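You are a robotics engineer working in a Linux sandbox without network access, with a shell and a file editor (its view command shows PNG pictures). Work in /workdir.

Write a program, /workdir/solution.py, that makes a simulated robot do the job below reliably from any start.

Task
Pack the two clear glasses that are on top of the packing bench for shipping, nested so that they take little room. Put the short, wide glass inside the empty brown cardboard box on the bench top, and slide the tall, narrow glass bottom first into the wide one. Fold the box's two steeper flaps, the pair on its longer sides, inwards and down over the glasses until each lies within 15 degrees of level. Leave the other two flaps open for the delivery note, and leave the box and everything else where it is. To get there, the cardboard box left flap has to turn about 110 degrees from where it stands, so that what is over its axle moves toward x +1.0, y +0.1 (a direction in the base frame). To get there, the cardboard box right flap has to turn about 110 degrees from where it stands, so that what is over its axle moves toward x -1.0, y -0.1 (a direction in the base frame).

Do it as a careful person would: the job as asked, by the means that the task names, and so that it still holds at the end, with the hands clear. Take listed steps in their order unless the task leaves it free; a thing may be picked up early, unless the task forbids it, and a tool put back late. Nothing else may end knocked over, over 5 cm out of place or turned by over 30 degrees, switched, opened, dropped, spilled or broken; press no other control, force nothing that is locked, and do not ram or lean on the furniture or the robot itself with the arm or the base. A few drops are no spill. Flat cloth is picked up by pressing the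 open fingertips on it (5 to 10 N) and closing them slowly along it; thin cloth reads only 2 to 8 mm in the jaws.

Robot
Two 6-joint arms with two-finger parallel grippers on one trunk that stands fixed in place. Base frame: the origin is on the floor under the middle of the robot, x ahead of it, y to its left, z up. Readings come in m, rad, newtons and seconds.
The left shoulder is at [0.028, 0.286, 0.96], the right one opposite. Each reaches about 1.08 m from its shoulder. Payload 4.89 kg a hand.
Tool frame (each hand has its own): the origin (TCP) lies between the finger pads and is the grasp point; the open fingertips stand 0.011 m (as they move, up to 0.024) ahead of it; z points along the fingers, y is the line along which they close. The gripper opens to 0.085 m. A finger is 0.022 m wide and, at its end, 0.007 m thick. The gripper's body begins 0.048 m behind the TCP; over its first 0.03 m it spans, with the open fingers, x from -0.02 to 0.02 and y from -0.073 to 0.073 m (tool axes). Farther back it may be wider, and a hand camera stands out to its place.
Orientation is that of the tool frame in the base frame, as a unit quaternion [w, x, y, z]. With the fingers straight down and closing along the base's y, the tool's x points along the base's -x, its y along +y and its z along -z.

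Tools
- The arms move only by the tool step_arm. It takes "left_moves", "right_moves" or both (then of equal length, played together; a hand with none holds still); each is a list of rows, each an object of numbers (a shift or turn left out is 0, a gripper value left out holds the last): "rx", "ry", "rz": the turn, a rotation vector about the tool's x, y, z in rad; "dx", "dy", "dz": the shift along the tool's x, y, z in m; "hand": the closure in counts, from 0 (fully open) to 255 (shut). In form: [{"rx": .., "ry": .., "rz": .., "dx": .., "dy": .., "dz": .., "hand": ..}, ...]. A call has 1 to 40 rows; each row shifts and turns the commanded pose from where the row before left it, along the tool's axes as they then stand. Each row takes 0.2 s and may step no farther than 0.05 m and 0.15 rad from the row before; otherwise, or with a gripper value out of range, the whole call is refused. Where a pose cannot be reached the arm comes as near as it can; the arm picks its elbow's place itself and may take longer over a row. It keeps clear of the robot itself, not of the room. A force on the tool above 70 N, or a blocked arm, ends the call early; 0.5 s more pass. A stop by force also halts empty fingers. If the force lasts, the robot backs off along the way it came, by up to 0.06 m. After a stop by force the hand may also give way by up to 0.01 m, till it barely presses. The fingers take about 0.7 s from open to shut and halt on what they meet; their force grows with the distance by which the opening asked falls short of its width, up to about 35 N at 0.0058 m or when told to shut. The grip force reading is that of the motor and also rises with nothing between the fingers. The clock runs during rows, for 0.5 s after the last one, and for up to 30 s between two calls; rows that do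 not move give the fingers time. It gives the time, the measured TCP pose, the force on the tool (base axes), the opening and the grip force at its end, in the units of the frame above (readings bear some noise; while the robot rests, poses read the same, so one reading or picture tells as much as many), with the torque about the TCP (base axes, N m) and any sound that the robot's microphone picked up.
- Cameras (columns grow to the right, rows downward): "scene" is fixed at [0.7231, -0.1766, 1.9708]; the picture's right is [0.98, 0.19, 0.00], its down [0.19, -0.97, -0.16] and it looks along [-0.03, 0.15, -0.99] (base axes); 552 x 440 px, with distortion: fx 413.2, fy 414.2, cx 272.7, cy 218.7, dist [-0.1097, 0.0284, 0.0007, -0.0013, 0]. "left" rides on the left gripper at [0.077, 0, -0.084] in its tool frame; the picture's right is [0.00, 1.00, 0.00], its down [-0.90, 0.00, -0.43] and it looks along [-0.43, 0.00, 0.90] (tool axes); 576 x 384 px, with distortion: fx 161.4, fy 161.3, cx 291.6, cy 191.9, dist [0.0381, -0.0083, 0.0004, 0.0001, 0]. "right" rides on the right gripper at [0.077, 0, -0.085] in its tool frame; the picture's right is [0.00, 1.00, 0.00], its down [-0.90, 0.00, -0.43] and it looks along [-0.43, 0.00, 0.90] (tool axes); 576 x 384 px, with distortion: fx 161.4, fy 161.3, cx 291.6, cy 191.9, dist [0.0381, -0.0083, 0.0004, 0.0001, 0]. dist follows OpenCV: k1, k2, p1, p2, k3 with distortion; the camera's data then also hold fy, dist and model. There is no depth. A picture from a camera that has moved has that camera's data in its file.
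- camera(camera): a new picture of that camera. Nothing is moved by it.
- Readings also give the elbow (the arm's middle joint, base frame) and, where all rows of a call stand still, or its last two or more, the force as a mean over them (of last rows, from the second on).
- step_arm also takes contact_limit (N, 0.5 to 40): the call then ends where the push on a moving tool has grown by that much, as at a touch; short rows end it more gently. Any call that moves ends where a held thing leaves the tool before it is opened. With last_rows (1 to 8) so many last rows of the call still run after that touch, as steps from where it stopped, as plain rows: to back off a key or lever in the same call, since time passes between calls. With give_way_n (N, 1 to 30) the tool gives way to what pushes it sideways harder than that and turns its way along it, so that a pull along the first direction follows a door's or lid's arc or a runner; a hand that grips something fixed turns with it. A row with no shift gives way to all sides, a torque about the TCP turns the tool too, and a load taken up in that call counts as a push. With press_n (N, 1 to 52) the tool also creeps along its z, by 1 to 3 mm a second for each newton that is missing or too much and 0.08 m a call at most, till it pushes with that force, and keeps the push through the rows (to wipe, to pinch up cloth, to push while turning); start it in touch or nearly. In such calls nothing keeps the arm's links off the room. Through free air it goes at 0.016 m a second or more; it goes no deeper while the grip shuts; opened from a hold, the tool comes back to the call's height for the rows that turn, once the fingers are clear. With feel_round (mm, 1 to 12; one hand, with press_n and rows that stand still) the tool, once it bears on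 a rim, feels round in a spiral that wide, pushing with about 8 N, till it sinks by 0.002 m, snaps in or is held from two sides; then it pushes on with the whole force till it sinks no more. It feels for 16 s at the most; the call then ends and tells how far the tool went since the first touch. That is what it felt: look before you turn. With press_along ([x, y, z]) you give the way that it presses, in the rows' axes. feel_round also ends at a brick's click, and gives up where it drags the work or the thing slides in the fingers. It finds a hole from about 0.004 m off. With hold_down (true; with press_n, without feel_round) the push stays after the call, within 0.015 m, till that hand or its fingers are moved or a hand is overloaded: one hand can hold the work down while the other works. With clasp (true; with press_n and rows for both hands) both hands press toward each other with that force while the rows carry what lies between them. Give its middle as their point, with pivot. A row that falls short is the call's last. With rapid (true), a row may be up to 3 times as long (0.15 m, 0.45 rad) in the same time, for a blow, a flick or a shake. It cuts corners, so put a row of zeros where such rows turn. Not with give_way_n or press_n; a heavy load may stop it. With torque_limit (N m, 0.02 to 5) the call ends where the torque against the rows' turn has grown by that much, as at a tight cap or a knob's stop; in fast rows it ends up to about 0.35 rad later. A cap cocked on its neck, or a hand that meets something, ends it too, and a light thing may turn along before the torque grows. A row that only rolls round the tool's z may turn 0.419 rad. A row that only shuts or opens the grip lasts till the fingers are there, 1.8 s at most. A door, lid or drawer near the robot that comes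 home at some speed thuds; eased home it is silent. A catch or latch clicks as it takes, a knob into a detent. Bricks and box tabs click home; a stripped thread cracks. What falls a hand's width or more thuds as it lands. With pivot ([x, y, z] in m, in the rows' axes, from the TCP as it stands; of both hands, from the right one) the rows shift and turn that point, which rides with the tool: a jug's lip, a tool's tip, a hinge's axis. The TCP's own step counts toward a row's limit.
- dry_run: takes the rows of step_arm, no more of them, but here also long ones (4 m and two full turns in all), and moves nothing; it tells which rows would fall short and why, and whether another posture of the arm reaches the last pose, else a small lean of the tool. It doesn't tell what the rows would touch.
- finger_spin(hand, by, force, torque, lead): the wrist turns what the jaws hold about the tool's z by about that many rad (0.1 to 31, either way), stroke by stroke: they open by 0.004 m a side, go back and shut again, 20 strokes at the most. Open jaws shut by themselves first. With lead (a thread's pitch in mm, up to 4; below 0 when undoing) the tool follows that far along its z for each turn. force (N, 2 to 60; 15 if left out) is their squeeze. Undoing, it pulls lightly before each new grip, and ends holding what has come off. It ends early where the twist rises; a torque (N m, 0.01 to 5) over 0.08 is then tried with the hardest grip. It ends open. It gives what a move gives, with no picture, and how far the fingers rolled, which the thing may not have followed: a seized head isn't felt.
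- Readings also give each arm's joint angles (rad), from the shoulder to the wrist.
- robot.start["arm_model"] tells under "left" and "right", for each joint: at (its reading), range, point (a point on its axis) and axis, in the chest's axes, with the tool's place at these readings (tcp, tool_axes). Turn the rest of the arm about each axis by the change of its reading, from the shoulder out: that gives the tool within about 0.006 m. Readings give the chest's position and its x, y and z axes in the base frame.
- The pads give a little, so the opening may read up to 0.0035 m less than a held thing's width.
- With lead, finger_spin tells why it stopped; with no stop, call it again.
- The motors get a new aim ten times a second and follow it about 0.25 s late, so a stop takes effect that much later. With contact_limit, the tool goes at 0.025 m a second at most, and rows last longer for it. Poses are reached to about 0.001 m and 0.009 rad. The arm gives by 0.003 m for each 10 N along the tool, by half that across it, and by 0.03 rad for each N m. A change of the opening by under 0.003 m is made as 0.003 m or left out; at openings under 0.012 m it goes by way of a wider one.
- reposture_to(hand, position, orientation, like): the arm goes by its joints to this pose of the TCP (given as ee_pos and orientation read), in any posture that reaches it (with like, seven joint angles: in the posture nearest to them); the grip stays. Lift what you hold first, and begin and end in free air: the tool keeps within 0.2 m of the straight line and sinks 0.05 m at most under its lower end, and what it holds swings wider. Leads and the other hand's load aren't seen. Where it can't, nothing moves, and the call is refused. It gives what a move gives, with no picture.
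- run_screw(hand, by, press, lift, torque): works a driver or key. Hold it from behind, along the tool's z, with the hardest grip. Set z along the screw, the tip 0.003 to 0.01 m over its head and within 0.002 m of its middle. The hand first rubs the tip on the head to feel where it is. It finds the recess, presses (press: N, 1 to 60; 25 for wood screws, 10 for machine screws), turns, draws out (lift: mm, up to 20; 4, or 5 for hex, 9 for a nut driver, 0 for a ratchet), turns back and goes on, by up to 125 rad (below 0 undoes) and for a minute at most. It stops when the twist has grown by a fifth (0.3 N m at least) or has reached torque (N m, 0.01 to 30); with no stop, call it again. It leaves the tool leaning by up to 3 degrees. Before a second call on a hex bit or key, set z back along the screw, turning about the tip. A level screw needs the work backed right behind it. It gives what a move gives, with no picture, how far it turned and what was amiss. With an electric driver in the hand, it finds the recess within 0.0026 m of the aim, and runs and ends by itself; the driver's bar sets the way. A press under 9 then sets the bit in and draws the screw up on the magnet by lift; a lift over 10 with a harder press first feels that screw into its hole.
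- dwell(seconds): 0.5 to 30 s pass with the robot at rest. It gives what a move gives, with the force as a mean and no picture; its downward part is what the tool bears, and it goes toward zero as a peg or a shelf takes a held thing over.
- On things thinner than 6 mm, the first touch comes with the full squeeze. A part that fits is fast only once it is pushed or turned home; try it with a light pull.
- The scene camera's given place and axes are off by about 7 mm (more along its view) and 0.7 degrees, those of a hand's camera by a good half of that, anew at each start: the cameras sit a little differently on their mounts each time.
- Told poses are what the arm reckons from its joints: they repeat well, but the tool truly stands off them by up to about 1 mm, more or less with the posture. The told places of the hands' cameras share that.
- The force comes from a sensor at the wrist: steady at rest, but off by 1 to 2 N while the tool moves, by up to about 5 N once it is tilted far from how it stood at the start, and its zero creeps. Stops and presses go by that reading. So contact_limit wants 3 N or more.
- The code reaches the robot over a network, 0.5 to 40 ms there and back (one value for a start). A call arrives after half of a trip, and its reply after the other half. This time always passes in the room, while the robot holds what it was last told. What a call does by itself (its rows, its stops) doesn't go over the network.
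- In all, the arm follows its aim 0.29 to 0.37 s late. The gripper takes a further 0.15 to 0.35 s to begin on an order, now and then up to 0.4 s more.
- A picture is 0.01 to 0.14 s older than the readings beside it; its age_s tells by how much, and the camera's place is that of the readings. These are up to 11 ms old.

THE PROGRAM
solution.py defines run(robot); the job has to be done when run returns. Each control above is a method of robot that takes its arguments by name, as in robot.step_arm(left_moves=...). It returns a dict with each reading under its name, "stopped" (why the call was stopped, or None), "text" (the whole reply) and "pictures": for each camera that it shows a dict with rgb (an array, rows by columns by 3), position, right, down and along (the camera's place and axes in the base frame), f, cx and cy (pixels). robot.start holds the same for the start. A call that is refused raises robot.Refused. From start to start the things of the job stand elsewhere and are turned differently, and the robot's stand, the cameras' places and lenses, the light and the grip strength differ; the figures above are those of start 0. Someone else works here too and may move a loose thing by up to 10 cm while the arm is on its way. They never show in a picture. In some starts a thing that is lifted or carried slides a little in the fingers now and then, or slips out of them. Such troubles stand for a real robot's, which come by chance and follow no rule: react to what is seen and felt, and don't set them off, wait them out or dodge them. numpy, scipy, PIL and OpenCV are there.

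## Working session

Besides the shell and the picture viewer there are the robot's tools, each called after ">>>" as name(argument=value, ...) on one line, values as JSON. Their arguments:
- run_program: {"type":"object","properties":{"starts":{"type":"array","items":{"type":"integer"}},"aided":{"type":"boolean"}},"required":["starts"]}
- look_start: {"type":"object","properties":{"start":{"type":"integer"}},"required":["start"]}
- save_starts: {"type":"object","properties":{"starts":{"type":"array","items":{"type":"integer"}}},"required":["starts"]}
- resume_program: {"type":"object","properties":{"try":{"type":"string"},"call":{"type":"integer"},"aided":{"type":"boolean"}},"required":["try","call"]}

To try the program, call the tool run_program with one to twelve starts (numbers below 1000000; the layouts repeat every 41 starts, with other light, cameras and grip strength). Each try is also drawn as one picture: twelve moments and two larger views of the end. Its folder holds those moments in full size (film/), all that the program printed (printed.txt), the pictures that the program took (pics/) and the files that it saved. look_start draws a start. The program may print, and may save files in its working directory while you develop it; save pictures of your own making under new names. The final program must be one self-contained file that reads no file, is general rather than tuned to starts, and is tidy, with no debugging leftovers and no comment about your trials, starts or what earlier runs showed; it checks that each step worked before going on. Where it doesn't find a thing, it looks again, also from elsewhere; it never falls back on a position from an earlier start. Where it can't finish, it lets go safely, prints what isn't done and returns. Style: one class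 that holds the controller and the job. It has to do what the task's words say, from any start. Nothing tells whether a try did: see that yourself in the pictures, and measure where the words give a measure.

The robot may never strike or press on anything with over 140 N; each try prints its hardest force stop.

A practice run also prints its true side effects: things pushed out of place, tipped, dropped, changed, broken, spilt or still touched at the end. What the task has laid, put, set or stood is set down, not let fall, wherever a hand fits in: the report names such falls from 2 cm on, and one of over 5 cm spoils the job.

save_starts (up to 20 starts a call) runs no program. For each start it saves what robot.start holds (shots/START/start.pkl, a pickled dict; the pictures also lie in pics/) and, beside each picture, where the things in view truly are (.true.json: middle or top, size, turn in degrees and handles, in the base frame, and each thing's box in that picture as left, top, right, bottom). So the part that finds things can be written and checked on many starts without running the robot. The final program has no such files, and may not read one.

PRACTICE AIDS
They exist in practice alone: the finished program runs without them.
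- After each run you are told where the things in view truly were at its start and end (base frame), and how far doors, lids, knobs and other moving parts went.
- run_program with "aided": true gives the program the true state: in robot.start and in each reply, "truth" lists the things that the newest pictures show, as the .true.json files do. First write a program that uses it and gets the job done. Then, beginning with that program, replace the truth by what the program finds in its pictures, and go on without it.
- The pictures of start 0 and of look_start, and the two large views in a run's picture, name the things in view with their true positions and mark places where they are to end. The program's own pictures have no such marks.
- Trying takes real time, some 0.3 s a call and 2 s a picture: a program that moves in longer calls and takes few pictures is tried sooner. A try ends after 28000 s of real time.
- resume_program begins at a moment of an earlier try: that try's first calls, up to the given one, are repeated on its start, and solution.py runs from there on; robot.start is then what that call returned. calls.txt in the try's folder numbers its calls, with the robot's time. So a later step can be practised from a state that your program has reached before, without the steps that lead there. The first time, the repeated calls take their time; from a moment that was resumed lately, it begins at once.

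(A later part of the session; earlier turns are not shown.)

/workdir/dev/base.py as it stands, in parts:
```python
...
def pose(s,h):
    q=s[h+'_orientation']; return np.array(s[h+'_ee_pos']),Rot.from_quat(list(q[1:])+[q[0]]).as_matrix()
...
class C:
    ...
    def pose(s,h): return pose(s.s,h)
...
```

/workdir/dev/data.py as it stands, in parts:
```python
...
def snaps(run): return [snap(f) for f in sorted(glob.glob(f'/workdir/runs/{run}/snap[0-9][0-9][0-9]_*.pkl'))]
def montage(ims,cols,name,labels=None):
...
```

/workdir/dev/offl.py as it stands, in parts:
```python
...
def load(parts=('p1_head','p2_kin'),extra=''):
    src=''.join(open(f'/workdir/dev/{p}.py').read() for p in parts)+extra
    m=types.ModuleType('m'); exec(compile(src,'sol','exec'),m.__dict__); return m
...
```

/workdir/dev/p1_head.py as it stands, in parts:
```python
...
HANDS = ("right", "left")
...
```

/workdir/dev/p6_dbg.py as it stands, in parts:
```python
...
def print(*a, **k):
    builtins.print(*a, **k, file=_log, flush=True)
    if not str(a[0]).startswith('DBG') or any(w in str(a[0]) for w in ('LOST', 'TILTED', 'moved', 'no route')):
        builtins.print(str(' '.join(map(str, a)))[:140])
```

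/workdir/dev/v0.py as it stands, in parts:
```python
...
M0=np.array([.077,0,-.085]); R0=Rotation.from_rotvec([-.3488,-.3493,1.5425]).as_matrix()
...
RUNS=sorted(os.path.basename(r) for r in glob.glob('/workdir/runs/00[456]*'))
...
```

```bash
cd /workdir/dev; cat v0.py data.py offl.py; for f in v1 v2 v6 v7 v8 v9; do echo "#### $f"; cat $f.py; done
```

```text
from offl import *
from data import *
m=load(extra=MP); globals().update({k:v for k,v in m.__dict__.items() if not k.startswith('__')})
View=namedtuple('View','position axes lens edges lines')
def maps(rgb,g0=0.02,s0=0.012):
    shade=np.log(rgb.astype(np.float32)+12)
    def d(img,s,dx,dy): return ndimage.gaussian_filter(img,(s,s,0)[:img.ndim],order=(dy,dx,0)[:img.ndim],mode='nearest')
    gx,gy=d(shade,1.0,1,0),d(shade,1.0,0,1)
    a,b,t=[cv2.GaussianBlur(v.mean(-1),(0,0),0.7) for v in (gx*gx-gy*gy,2*gx*gy,gx*gx+gy*gy)]
    g=np.sqrt(t)+1e-6
    edges=np.dstack([a,b])/(g*(g+g0))[...,None]
    grey=shade.mean(-1)
    xx,yy,xy=d(grey,1.2,2,0),d(grey,1.2,0,2),d(grey,1.2,1,1)
    a,b=xx-yy,2*xy; r=np.hypot(a,b)+1e-9
    s=np.maximum((xx+yy+r)/2-0.5*np.hypot(d(grey,1.2,1,0),d(grey,1.2,0,1)),0)
    lines=np.dstack([a,b])*(s/(s+s0)/r)[...,None]
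    return edges,lines
def view(c,**k):
    return View(np.array(c['position']),np.c_[c['right'],c['down'],c['along']],(c['f'],c['fy'],c['cx'],c['cy'],*c['dist'][:4]),*maps(c['rgb'],**k))
def project(view,points):
    local=(points-view.position).astype(np.float32)@view.axes.astype(np.float32)
    depth=np.maximum(local[...,2],1e-3); x,y=local[...,0]/depth,local[...,1]/depth
    fx,fy,cx,cy,k1,k2,p1,p2=map(float,view.lens)
    r2=np.minimum(x*x+y*y,5); g=1+r2*(k1+k2*r2)+2*(p1*y+p2*x).clip(-.01,.01)
    return fx*(x*g+p2*r2)+cx,fy*(y*g+p1*r2)+cy
def agree(view,field,curves):
    x,y=project(view,curves)
    dx,dy=np.diff(x),np.diff(y); n=len(x)
    got=cv2.remap(field,(x[...,1:]-dx/2).reshape(n,-1),(y[...,1:]-dy/2).reshape(n,-1),cv2.INTER_LINEAR).reshape(*dx.shape,2)
    return (got[...,0]*(dy*dy-dx*dx)-2*got[...,1]*dx*dy)/(dx*dx+dy*dy+1e-6)
G=dict(hu=.102,hv=.122,zs=.993,zf=.997,ls=.122,lf=.122,ws=.116,wf=.1005)
def boards(flaps=(STEEP,STEEP),G=G):
    out=[]
    for k,side in enumerate(SIDES):
        for o,al,half,w,z,L,ang in ((np.array([side,0,0.]),np.array([0,1.,0]),G['hu'],G['ws'],G['zs'],G['ls'],flaps[k]),(np.array([0,side,0.]),np.array([1.,0,0]),G['hv'],G['wf'],G['zf'],G['lf'],SHALLOW)):
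            c=o*half+z*UP-al*w
            out.append((c,2*w*al,L*(np.sin(ang)*o+np.cos(ang)*UP)))
            out.append((c,2*w*al,(BENCH_TOP-z)*UP))
    return np.array(out)
def outlines(B,n=6):
    c,a,b=B[:,0],B[:,1],B[:,2]
    P=np.stack([c,c+a,c+a+b,c+b,c],1)
    return np.linspace(P[:,:-1],P[:,1:],n+1,axis=2)   # board, edge, n+1, 3
def place(boxes,local):
    boxes=np.atleast_2d(boxes); c,s=np.cos(boxes[:,2]),np.sin(boxes[:,2]); o=0*c
    R=np.array([[c,s,o],[-s,c,o],[o,o,o+1]]).transpose(2,0,1)
    return (local.reshape(-1,3)@R+np.c_[boxes[:,:2],o][:,None]).reshape(len(boxes),*local.shape)
def hidden(eye,pts,box,B):
    c=place(box,B[:,0])[0]; a,b=(place([0,0,box[2]],B[:,k])[0] for k in (1,2)); n=np.cross(a,b)
    ray=pts[...,None,:]-eye; t=dot(c-eye,n)/(dot(ray,n)+1e-12); q=eye+t[...,None]*ray-c
    return ((t>0)&((1-t)*np.linalg.norm(ray,axis=-1)>.008)&(np.abs(dot(q,a)/dot(a,a)-.5)<.5)&(np.abs(dot(q,b)/dot(b,b)-.5)<.5)).any(-1)
class S: random=np.random.default_rng(0)
def search(*a,**k): return GlassPacker.search(S,*a,**k)
def tbox(T): b=T['cardboard box']; return np.array([*b['centre'][:2],np.radians(b['yaw'])])
def berr(b,t): return np.r_[(b[:2]-t[:2])*1e3,(np.degrees(b[2]-t[2])+90)%180-90].round(1)
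def scenes():
    for s in range(20):
        yield f's{s}',pickle.load(open(f'/workdir/shots/{s}/start.pkl','rb'))['pictures']['scene'],truth(s)
    for f in sorted(glob.glob('/workdir/runs/00[456]*/snap001_scene.pkl')):
        d=snap(f); yield f.split('/')[3][4:],d['pic'],d['T']
M0=np.array([.077,0,-.085]); R0=Rotation.from_rotvec([-.3488,-.3493,1.5425]).as_matrix()
def pads(y=.0427,th=.006,x=.0108,z0=-.027,z1=.0086):
    out=[]
    for s in SIDES:
        P=np.array([(x,y,z0),(x,y,z1),(x,y+th,z1),(x,y+th,z0),(x,y,z0)])*[1,s,1]; Q=np.array([(x,y,z1),(-x,y,z1),(-x,y,z0)])*[1,s,1]
        out+=[np.linspace(a,b,9) for L in (P,Q) for a,b in zip(L[:-1],L[1:])]
    return np.array(out)
def calibrate(v,E,P):
    tv=v._replace(position=M0,axes=R0)
    Eb=cv2.GaussianBlur(E,(0,0),1.5)
    seeds=grid(*[np.arange(-.014,.0141,.0014)]*3)
    s,_=search(lambda X:-agree(tv,Eb,P-X[:,None,None]).mean((1,2)),seeds,.001,rounds=3,count=100)
    return search(lambda X:-agree(tv,E,P-X[:,None,None]).mean((1,2)),s[None],.001,rounds=10,count=150)
RUNS=sorted(os.path.basename(r) for r in glob.glob('/workdir/runs/00[456]*'))
def ring(r,n=48): a=np.linspace(0,2*np.pi,n+1); return vec(r*np.cos(a),r*np.sin(a),0)
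NAMES={WIDE:'tea glass',TALL:'drinking glass'}
import pickle,glob,cv2,numpy as np,json,os
def snap(f):
    d=pickle.load(open(f,'rb')); d['pic']['rgb']=cv2.imdecode(d['pic']['rgb'],1); d['file']=f
    for k in ('position','right','down','along'): d['pic'][k]=np.array(d['pic'][k],float)
    d['T']={t['name']:t for t in (d['truth'] or [])}
    return d
def snaps(run): return [snap(f) for f in sorted(glob.glob(f'/workdir/runs/{run}/snap[0-9][0-9][0-9]_*.pkl'))]
def montage(ims,cols,name,labels=None):
    h=max(i.shape[0] for i in ims); w=max(i.shape[1] for i in ims)
    rows=(len(ims)+cols-1)//cols; M=np.zeros((rows*h,cols*w,3),np.uint8)
    for k,i in enumerate(ims):
        i=np.ascontiguousarray(i if i.ndim==3 else np.dstack([i]*3)).astype(np.uint8)
        if labels: cv2.putText(i,str(labels[k]),(3,13),0,.45,(0,255,255),1)
        M[k//cols*h:k//cols*h+i.shape[0],k%cols*w:k%cols*w+i.shape[1]]=i
    cv2.imwrite(f'/workdir/view/{name}.png',M[...,::-1])
import pickle,json,time,sys,types
import numpy as np
def load(parts=('p1_head','p2_kin'),extra=''):
    src=''.join(open(f'/workdir/dev/{p}.py').read() for p in parts)+extra
    m=types.ModuleType('m'); exec(compile(src,'sol','exec'),m.__dict__); return m
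MP='''    def measured_pose(self, hand):
        w, x, y, z = self.state[hand + "_orientation"]
        return np.array(self.state[hand + "_ee_pos"]), Rotation.from_quat([x, y, z, w]).as_matrix()
'''
def truth(s):
    T={}
    for c in ['scene','left','right']:
        for t in json.load(open(f'/workdir/shots/{s}/pics/000_{c}.true.json'))['things']: T.setdefault(t['name'],t)
    return T
def packer(m,s,settruth=True):
    r=types.SimpleNamespace(start=pickle.load(open(f'/workdir/shots/{s}/start.pkl','rb')))
    g=m.GlassPacker(r); T=truth(s)
    if settruth:
        b=T['cardboard box']; g.box=np.array([*b['centre'][:2],np.radians(b['yaw'])])
        g.feet={m.WIDE:np.array([*T['tea glass']['centre'][:2],.82]),m.TALL:np.array([*T['drinking glass']['centre'][:2],.82])}
    return g
#### v1
from v0 import *
L=outlines(boards(),4)[::2].reshape(-1,5,3).astype(np.float32)
C=grid(np.arange(.62,1.12,.0125),np.arange(-.5,.5,.0125),np.radians(np.arange(0,180,5))).astype(np.float32)
for i,(n,c,T) in enumerate(scenes()):
    if i%2!=int(sys.argv[1]): continue
    t=time.time(); v=view(c); E=cv2.GaussianBlur(v.edges,(0,0),1.8)
    sc=np.concatenate([agree(v,E,place(k,L)).mean((1,2)) for k in np.array_split(C,40)])
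    tb=tbox(T); res=[]; live=np.ones(len(C),bool)
    for k in range(4):
        j=np.where(live,sc,-9).argmax()
        live&=(np.hypot(*(C[:,:2]-C[j,:2]).T)>.03)|(np.abs(np.sin(C[:,2]-C[j,2]))>.25)
        b,co=search(lambda B:-agree(v,v.edges,place(B,L)).mean((1,2)),C[j:j+1].astype(float),np.array([.008,.008,.05]),rounds=8,count=100)
        res.append((round(float(-co),2),round(float(sc[j]),2),berr(b,tb)))
    print(n,res[0],[r[:2] for r in res[1:]],round(time.time()-t,1))
#### v2
from v0 import *
from base import pose
np.set_printoptions(precision=1,suppress=True,linewidth=170)
out={}
for r in RUNS[int(sys.argv[1])::2]:
    SS=snaps(r)
    for h in HANDS:
        O=[s for s in SS if s['name']==h and s['state'][h+'_finger_gap']>.084]
        if not O: continue
        V=[view(s['pic']) for s in O]
        one=np.array([np.r_[calibrate(v,np.mean([w.edges for w in V[:k+1]],0),pads())[0]] for k,v in enumerate(V[:3])])*1e3
        X,c=calibrate(V[0],np.mean([v.edges for v in V],0),pads()); out[r,h]=X
        out.setdefault(('read','dev'),[]).append(np.r_[np.abs(one-X*1e3).max(0),-c*100])
        for s,v in zip(O,V):
            if s['tag'] not in ('hover','glance'): continue
            p,R=pose(s['state'],h)
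            G_=[g for g in NAMES if NAMES[g] in s['T'] and s['T'][NAMES[g]]['foot_top_z'][0]<.822]
            if not G_: continue
            g=min(G_,key=lambda g:np.linalg.norm(np.array(s['T'][NAMES[g]]['centre'][:2])-p[:2]))
            top=np.array([*s['T'][NAMES[g]]['centre'][:2],BENCH_TOP+g.height])
            if np.linalg.norm((top-p)[:2])>.06: continue
            vv=v._replace(position=p+R@(M0+X),axes=R@R0)
            d,c=search(lambda D:-agree(vv,vv.lines,top+(D*[1,1,0])[:,None]+ring(1)*(g.rim+D[:,2,None,None])).mean(1),grid(*[np.arange(-.006,.0061,.001)]*2,[-.001,0,.001]),.0007,rounds=8,count=100)
            hd=unit(R[:,0]*[1,1,0])
            if -c>.5: out.setdefault(('read',s['tag'],g.name),[]).append(np.r_[d@hd*1e3,(d*[1,1,0])@R[:,1]*1e3,(g.rim+d[2])*1e3,-c*100])
pickle.dump(out,open(f'cal{sys.argv[1]}.pkl','wb'))
#### v6
from v0 import *
from base import pose
np.set_printoptions(precision=1,suppress=True,linewidth=170)
cal={**pickle.load(open('cal0.pkl','rb')),**pickle.load(open('cal1.pkl','rb'))}
LOW={WIDE:(.007,.034),TALL:(.014,.031)}
def rings(g,X,h,r):
    t=X[:,2,None]; a=np.linspace(0,2*np.pi,65); c=r*np.cos(a); z=h-g.height
    return vec(X[:,0,None]+c*np.cos(t)+z*np.sin(t),r*np.sin(a),X[:,1,None]+c*np.sin(t)-z*np.cos(t))
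res={}
for r in RUNS[int(sys.argv[1])::2]:
    for s in snaps(r):
        h=s['name']
        if h=='scene' or s['held'] is None: continue
        g=WIDE if 'wide' in s['held'][0] else TALL; T=s['T'].get(NAMES[g])
        if T is None: continue
        p,R=pose(s['state'],h); tilt,foot=s['held'][1:]; up=np.array([np.sin(tilt),0,-np.cos(tilt)])
        v=view(s['pic'])._replace(position=M0+cal[r,h],axes=R0); top=foot+up*g.height
        x0=np.array([top[0],top[2],tilt]); tc=(np.array(T['centre'])-p)@R
        for name,(we,wl,wb) in dict(rim=(1,1,0),rime=(1,0,0),both=(1,1,.5),both1=(1,1,1),bothe=(1,.3,.7)).items():
            def cost(X):
                top=rings(g,X,g.height,g.rim)
                return -(we*agree(v,v.edges,top).mean(1)+wl*agree(v,v.lines,top).mean(1)+wb*agree(v,v.edges,rings(g,X,*LOW[g])).mean(1))/(we+wl+wb)+0.2*(X[:,2]-tilt)**2
            x,c=search(cost,x0+grid(np.arange(-.012,.0121,.0015),np.arange(-.009,.03,.0015),np.radians(np.arange(-15,16,3))),np.array([.001,.001,.03]),rounds=10,count=150)
            ec=np.array([x[0],0,x[1]])-g.height/2*np.array([np.sin(x[2]),0,-np.cos(x[2])])
            slid=np.abs(tc-(foot+up*g.height/2)).max()>.003
            e=np.r_[(ec-tc)[[0,2]]*1e3,np.degrees(x[2]-tilt),-c*100]
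            if not slid: res.setdefault((g.name,s['tag'],name),[]).append(e)
            elif name=='both1': print(r,g.name[:5],s['tag'],'true slide',(tc-(foot+up*g.height/2))*1e3,'tilt',T['tilt'],np.degrees(np.arccos(min(1,(R@up)[2]))).round(1),'err',e)
pickle.dump(res,open(f'h{sys.argv[1]}.pkl','wb'))
#### v7
from v0 import *
from base import pose
np.set_printoptions(precision=1,suppress=True,linewidth=170)
cal={**pickle.load(open('cal0.pkl','rb')),**pickle.load(open('cal1.pkl','rb'))}
C=grid(np.arange(.58,1.15,.004),np.arange(-.6,.6,.004),[BENCH_TOP]).astype(np.float32)
B=boards()
def peaks(g,V,tb,n=6):
    Rg=(ring(g.rim,24)+g.height*UP).astype(np.float32)
    sc=0
    for v in V:
        F=cv2.GaussianBlur(v.lines,(0,0),.7)
        sc=sc+np.concatenate([agree(v,F,k[:,None]+Rg).mean(1) for k in np.array_split(C,4)])
    out=[]; Rg=ring(g.rim,48)+g.height*UP
    for k in range(n):
        j=sc.argmax(); sc=np.where(np.hypot(*(C[:,:2]-C[j,:2]).T)>.025,sc,-9)
        x,c=search(lambda X:-sum(agree(v,v.lines,X[:,None]+Rg).mean(1) for v in V)/len(V),C[j:j+1].astype(float),np.array([.002,.002,0]),rounds=6,count=50)
        out.append((-c,x))
    return sorted(out,key=lambda o:-o[0])
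for r in RUNS[int(sys.argv[1])::2]:
    SS=snaps(r); T={}
    for s in SS[:3][::-1]: T.update(s['T'])
    tb=tbox(T); V={}
    for s in SS[:3]:
        if not s['tag'].startswith('survey'): continue
        v=view(s['pic']); h=s['name']
        if h!='scene': p,R=pose(s['state'],h); v=v._replace(position=p+R@(M0+cal[r,h]),axes=R@R0)
        V[h[0]+s['tag'][-1]]=v
    line=f'{r[9:]:3s}'
    for g in (WIDE,TALL):
        t=np.array(T[NAMES[g]]['centre'][:2]); line+=' || '
        for key in (['sy'],['ry'],['r2'],['ry','r2']):
            if key[-1] not in V: continue
            P=peaks(g,[V[k] for k in key],tb); tol=.03 if key==['sy'] else .008
            good=[p for p in P if np.linalg.norm(p[1][:2]-t)<tol]; bad=[p for p in P if np.linalg.norm(p[1][:2]-t)>=tol]
            line+=f" {good[0][0]*100 if good else 0:2.0f}/{bad[0][0]*100:2.0f}"+(f"({np.linalg.norm(good[0][1][:2]-t)*1e3:2.0f})" if good else '    ')
    print(line)
#### v8
from v0 import *
from base import pose
np.set_printoptions(precision=1,suppress=True,linewidth=170)
cal={**pickle.load(open('cal0.pkl','rb')),**pickle.load(open('cal1.pkl','rb'))}
B=boards(); O=outlines(B,8); keep=np.ones((8,4),bool); keep[1::2,0]=False; keep[3::4,1::2]=False
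O=O[keep]; rng=np.random.default_rng(0); res={}
for r in RUNS[int(sys.argv[1])::2]:
    for s in snaps(r):
        h=s['name']; T=s['T']
        if h=='scene' or 'cardboard box' not in T: continue
        fl=[T.get(f'cardboard box {n} flap',{'now':25})['now'] for n in ('left','right')]
        if min(fl)<20 or s['state'][h+'_finger_gap']<.01: continue
        p,R=pose(s['state'],h); v=view(s['pic']); v=v._replace(position=p+R@(M0+cal[r,h]))
        tb=tbox(T); b0=tb+rng.normal(size=3)*[.004,.004,.015]
        mid=place(b0,(O[:,1:]+O[:,:-1])/2)[0]; x,y=project(v,mid)
        vis=~hidden(v.position,mid,b0,B)&(x>0)&(x<576)&(y>0)&(y<np.minimum(384,215+.75*np.maximum(np.abs(x-291)-75,0)))
        if vis.sum()<5: continue
        b,c=search(lambda X:-(agree(v,v.edges,place(X,O))*vis).sum((1,2))/vis.sum(),b0[None],np.array([.006,.006,.03]),rounds=12,count=100)
        tag=s['tag']+('H' if s['held'] else '')+('in' if np.hypot(*(p-[*tb[:2],0])[:2])<.12 else '')
        res.setdefault(tag,[]).append(np.r_[berr(b,tb),-c*100,vis.sum()])
pickle.dump(res,open(f'h{sys.argv[1]}.pkl','wb'))
#### v9
from v0 import *
B=boards(); ims=[]
xs,ys=np.arange(.55,1.02,.01),np.arange(-.55,.55,.01); P=grid(xs,ys,[BENCH_TOP]).reshape(len(xs),len(ys),3)
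L=outlines(B,4)[::2].reshape(-1,5,3)
for n,c,T in list(scenes())[int(sys.argv[1]):][:12]:
    v=view(c); tb=tbox(T)
    b,_=search(lambda X:-agree(v,v.edges,place(X,L)).mean((1,2)),tb+grid(*[np.arange(-.03,.031,.004)]*2,[0]),np.array([.004,.004,.03]),rounds=8,count=100)
    v=v._replace(position=v.position+np.r_[(tb-b)[:2],0])
    x,y=project(v,P); col=cv2.remap(np.log(cv2.GaussianBlur(c['rgb'],(0,0),1).astype(np.float32)+12),x,y,cv2.INTER_LINEAR)
    seen=~hidden(v.position,P,tb,B)&(col.min(-1)>2)
    near=np.min([np.linalg.norm(P[...,:2]-T[NAMES[g]]['centre'][:2],axis=-1) for g in NAMES],0)<.09
    d=col-np.median(col[seen&near],0); br=d.mean(-1); ch=np.linalg.norm(d-br[...,None],axis=-1)
    ok=seen&(ch<.09)&(br>-.7)&(br<.4)
    k=cv2.getStructuringElement(cv2.MORPH_ELLIPSE,(11,11)); er=cv2.erode(ok.astype(np.uint8),k,borderValue=0)>0
    im=c['rgb'].copy()
    for M,cl in ((ok,(0,0,255)),(er,(0,255,0))):
        for a,bb in zip(x[M],y[M]):
            if 0<=a<551 and 0<=bb<439: im[int(bb):int(bb)+2,int(a):int(a)+2]=cl
    ims.append(cv2.resize(im,None,fx=.75,fy=.75,interpolation=cv2.INTER_AREA))
montage(ims,4,'m')
```

```bash
cd /workdir; ls runs | head -40; ls runs/006_* -d | head -3; ls runs/005_start8 2>/dev/null | head -80; cd dev; cat > q1.py <<'E'
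from data import *
import sys
r=sys.argv[1]
S=snaps(r)
print([(i,s['name'],s['tag']) for i,s in enumerate(S)])
montage([cv2.resize(s['pic']['rgb'],(384,256) if s['name']!='scene' else (321,256),interpolation=cv2.INTER_AREA) for s in S[-12:]],4,'m',[s['tag'] for s in S[-12:]])
E
python3 q1.py $(basename $(ls -d ../runs/005_* | head -1))
```

```text
002_start0
003_start7
004_start3
004_start4
005_start1
005_start10
005_start11
005_start12
005_start13
005_start14
005_start15
005_start2
005_start5
005_start6
005_start8
005_start9
006_start16
006_start17
006_start18
006_start19
006_start41
006_start44
006_start45
006_start48
006_start50
006_start52
006_start56
006_start60
runs/006_start16
runs/006_start17
runs/006_start18
calls.txt
film
film.png
pics
printed.txt
snap001_scene.pkl
snap002_right.pkl
snap003_right.pkl
snap004_scene.pkl
snap005_right.pkl
snap006_right.pkl
snap007_right.pkl
snap008_scene.pkl
snap009_right.pkl
snap010_right.pkl
snap011_left.pkl
snap012_scene.pkl
snap013_left.pkl
snap014_left.pkl
snap015_left.pkl
snap016_scene.pkl
snap017_left.pkl
snap018_left.pkl
snap019_left.pkl
snap020_scene.pkl
snap021_left.pkl
snap022_left.pkl
snap023_left.pkl
snap024_scene.pkl
snap025_left.pkl
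snap026_left.pkl
snap027_left.pkl
snap028_scene.pkl
snap029_left.pkl
snap030_scene.pkl
snap031_left.pkl
snap032_scene.pkl
snap033_left.pkl
snap034_scene.pkl
snap035_scene.pkl
solution.py
[(0, 'scene', 'survey'), (1, 'right', 'survey'), (2, 'right', 'glance'), (3, 'scene', 'glance'), (4, 'right', 'hover'), (5, 'right', 'gripped'), (6, 'right', 'glance'), (7, 'scene', 'glance'), (8, 'right', 'above'), (9, 'right', 'released'), (10, 'left', 'glance'), (11, 'scene', 'glance'), (12, 'left', 'hover'), (13, 'left', 'gripped'), (14, 'left', 'glance'), (15, 'scene', 'glance'), (16, 'left', 'above'), (17, 'left', 'released'), (18, 'left', 'glance'), (19, 'scene', 'glance'), (20, 'left', 'hover'), (21, 'left', 'gripped'), (22, 'left', 'glance'), (23, 'scene', 'glance'), (24, 'left', 'above'), (25, 'left', 'released'), (26, 'left', 'glance'), (27, 'scene', 'glance'), (28, 'left', 'glance'), (29, 'scene', 'glance'), (30, 'left', 'glance'), (31, 'scene', 'glance'), (32, 'left', 'glance'), (33, 'scene', 'glance'), (34, 'scene', 'end')]
```

View /workdir/view/m.png

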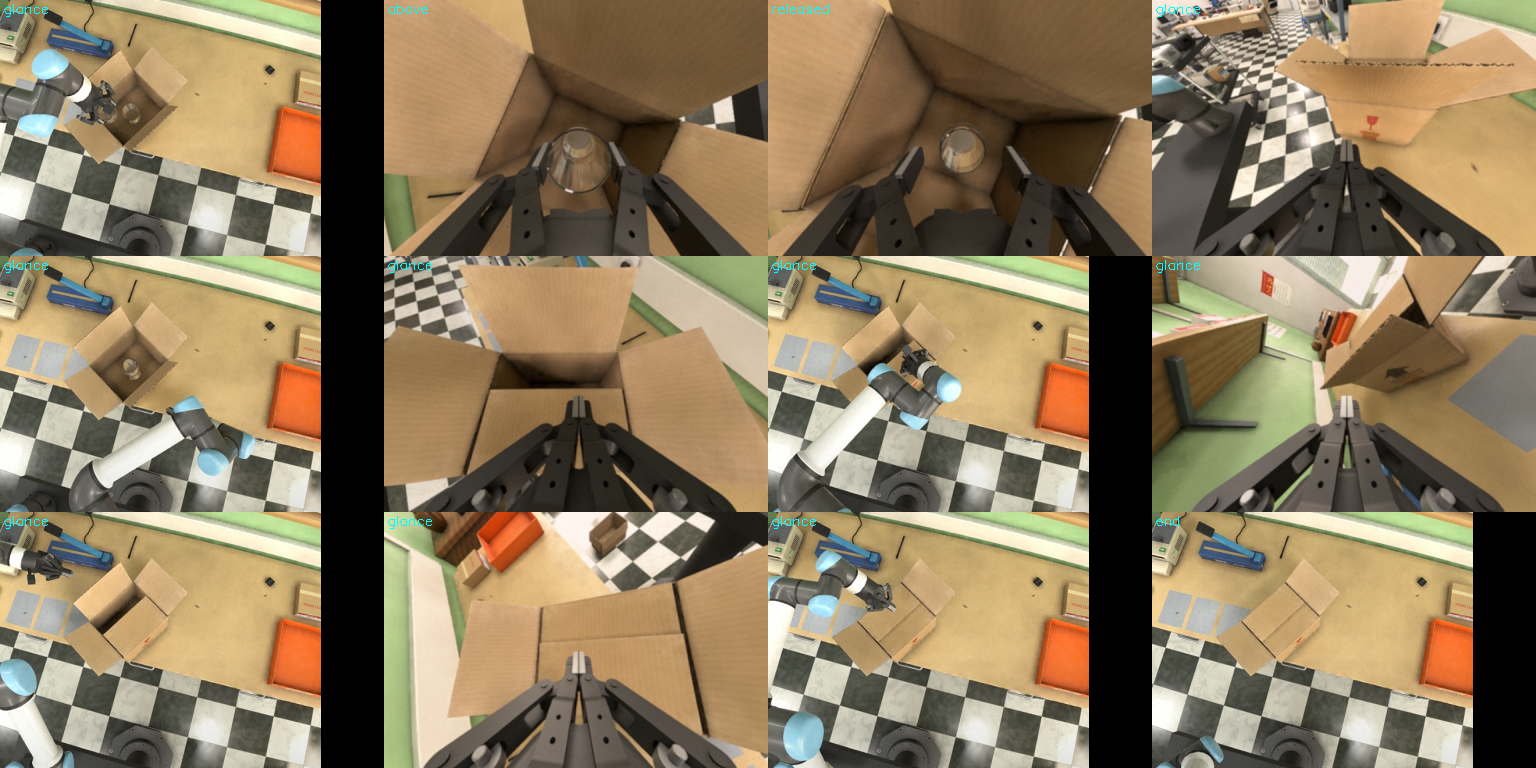

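```bash
cd /workdir/dev; cat > q2.py <<'E'
from v0 import *
from base import pose
np.set_printoptions(precision=1,suppress=True,linewidth=170)
cal={**pickle.load(open('cal0.pkl','rb')),**pickle.load(open('cal1.pkl','rb'))}
for r in RUNS[:14]:
    S=snaps(r)
    for h in HANDS:
        A=[]
        for s in S:
            if s['name']!=h: continue
            p,R=pose(s['state'],h); c=s['pic']
            A.append(np.r_[((c['position']-p)@R-M0)*1e3,Rotation.from_matrix(R0.T@R.T@np.c_[c['right'],c['down'],c['along']]).as_rotvec()*1e3])
        if A and (r,h) in cal: print(r,h,np.mean(A,0),np.std(A,0),cal[r,h]*1e3)
print({k:(v if k!='rgb' else v.shape) for k,v in c.items()})
E
python3 q2.py; grep -h "relay spot" ../runs/00[456]*/log.txt | cut -c1-60; python3 -c "
import pickle
d=pickle.load(open('/workdir/shots/3/start.pkl','rb')); print(d.keys()); print(d['pictures'].keys()); print({k:v for k,v in d['pictures']['left'].items() if k!='rgb'})"
```

```text
004_start3 right [ 0.1 -0.2  0.2  0.6  0.4  0. ] [0.5 0.3 0.3 0.7 0.9 0.6] [-3.8 -1.7 -1. ]
004_start3 left [-0.9 -0.3  0.2  0.  -0.2  0.7] [0.3 0.4 0.3 1.1 0.8 0.6] [-0.9 -1.8 -7.2]
004_start4 right [ 0.2 -0.  -0.3  0.8 -1.  -0.6] [0.2 0.3 0.1 0.7 0.8 0.8] [ 0.1 -1.5  0.2]
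004_start4 left [-0.7  0.3  1.4  0.6  1.   0.6] [0.7 0.5 0.4 1.3 1.1 0.8] [ 5.1 -3.9 -8. ]
005_start1 right [-0.1  0.1 -0.2  0.1  1.3 -1.3] [0.5 0.3 0.2 1.7 0.7 0.8] [ 0.3 -0.6 -2.4]
005_start1 left [-0.5  0.1  0.4 -0.1  0.7 -0.9] [0.8 0.6 0.5 1.2 0.9 0.4] [-2.4 -0.3  1.3]
005_start10 right [ 1.3 -0.3  0.2 -0.4  0.6  0.1] [0.6 0.4 0.3 1.2 1.2 0.8] [-7.8  0.5  3.8]
005_start11 right [ 0.1  0.2 -0.1  0.8  0.1 -0.3] [0.7 0.6 0.4 1.  0.7 1. ] [-3.4  2.2  4.9]
005_start12 right [ 0.  -0.5  0.   0.3 -0.   0.3] [0.4 0.2 0.2 0.8 0.7 0.8] [-0.8  3.2  8.7]
005_start12 left [ 0.2  0.2  0.6  0.3 -0.3  0.7] [0.3 0.7 0.2 1.  0.6 0.6] [-1.3  0.8 -4. ]
005_start13 right [ 0.1 -0.1 -0.4  0.5  0.3 -0.1] [0.2 0.4 0.2 0.9 0.8 0.9] [-1.6  1.8  1.4]
005_start13 left [ 0.   0.3  0.4  0.2 -0.1  0.3] [0.9 0.6 0.4 0.7 1.  0.6] [ 1.  -1.2  2.3]
005_start14 right [-0.3  0.2 -0.3  0.7  0.8 -0.6] [0.4 0.2 0.3 0.8 0.7 0.9] [-3.6 -0.8  6.3]
005_start15 right [-0.1 -0.2 -0.3  1.6  0.3  1.1] [0.3 0.2 0.1 0.7 1.  0.8] [ 0.6 -0.8 -1.5]
005_start2 right [ 0.4 -0.2 -0.2 -0.5  0.  -0.5] [0.3 0.4 0.3 1.  0.9 0.9] [ 0.6 -2.   3.7]
005_start2 left [-0.1 -1.   0.2 -0.2  0.8 -0.4] [0.6 0.2 0.3 0.6 0.9 0.7] [-0.1  1.3  0.4]
005_start5 right [ 0.1 -0.1 -0.4  1.2  0.7  0.4] [0.2 0.5 0.1 0.8 0.9 0.8] [ 1.2  0.3 -0.7]
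005_start5 left [-0.4  0.5  0.4  0.3 -0.3  0.1] [0.8 0.5 0.2 0.8 0.7 0.7] [1.6 0.5 0. ]
005_start6 right [-0.2  0.2 -0.1  0.3  0.9 -0.2] [0.4 0.5 0.2 0.9 0.9 1. ] [ 2.6 -1.3  2.1]
005_start8 right [ 0.1 -0.1  0.   0.4 -0.3  0.2] [0.2 0.3 0.2 1.1 0.8 0.6] [-3.1 -2.5  3. ]
005_start8 left [-0.2  0.5  0.3 -0.1  0.4  0.5] [0.5 0.7 0.4 1.  0.9 1. ] [ 0.2 -2.4 -6.8]
005_start9 right [ 0.2 -0.2 -0.5 -0.8  0.6 -0.7] [0.2 0.5 0.2 1.  0.9 1.2] [-0.3  1.1  7.5]
005_start9 left [ 0.2 -0.1  0.9  0.   0.2 -0.4] [0.7 1.2 0.3 1.6 1.2 0.8] [-4.6  3.4  7.4]
{'position': array([0.9, 0.2, 1.2]), 'right': array([ 0.3, -0.9,  0.4]), 'down': array([-0.9, -0.2,  0.3]), 'along': array([-0.2, -0.4, -0.9]), 'f': 161.4, 'cx': 291.6, 'cy': 191.9, 'fy': 161.3, 'dist': array([ 0., -0.,  0.,  0.,  0.]), 'model': 'radial', 'age_s': 0.054, 'rgb': (384, 576, 3)}
DBG  relay spot [ 0.78 -0.16  0.82] [0.0297] 0.0242
DBG  relay spot [ 0.68 -0.21  0.82] [0.0258] 0.0202
DBG  relay spot [ 0.705 -0.235  0.82 ] [0.0282] 0.0233
DBG  relay spot [ 0.705 -0.235  0.82 ] [0.0279] 0.0213
DBG  relay spot [ 0.73  -0.185  0.82 ] [0.0304] 0.0247
DBG  relay spot [ 0.705 -0.21   0.82 ] [0.0377] 0.0255
DBG  relay spot [ 0.68  -0.335  0.82 ] [0.0263] 0.0231
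dict_keys(['stopped', 'text', 't', 'left_ee_pos', 'left_orientation', 'left_ft_force', 'left_ft_torque', 'left_finger_gap', 'left_gripper_force', 'left_joint angles', 'left_elbow', 'right_ee_pos', 'right_orientation', 'right_ft_force', 'right_ft_torque', 'right_finger_gap', 'right_gripper_force', 'right_joint angles', 'right_elbow', 'chest position', 'chest axes', 'pictures', 'arm_model'])
dict_keys(['scene', 'right', 'left'])
{'position': array([0.3627, 0.1794, 1.3411]), 'right': array([ 2.e-04,  1.e+00, -2.e-04]), 'down': array([ 9.025e-01, -1.000e-04,  4.307e-01]), 'along': array([ 4.307e-01, -2.000e-04, -9.025e-01]), 'f': 161.4, 'cx': 291.6, 'cy': 191.9, 'fy': 161.3, 'dist': array([ 0.0381, -0.0083,  0.0004,  0.0001,  0.    ]), 'model': 'radial', 'age_s': 0.047}
```

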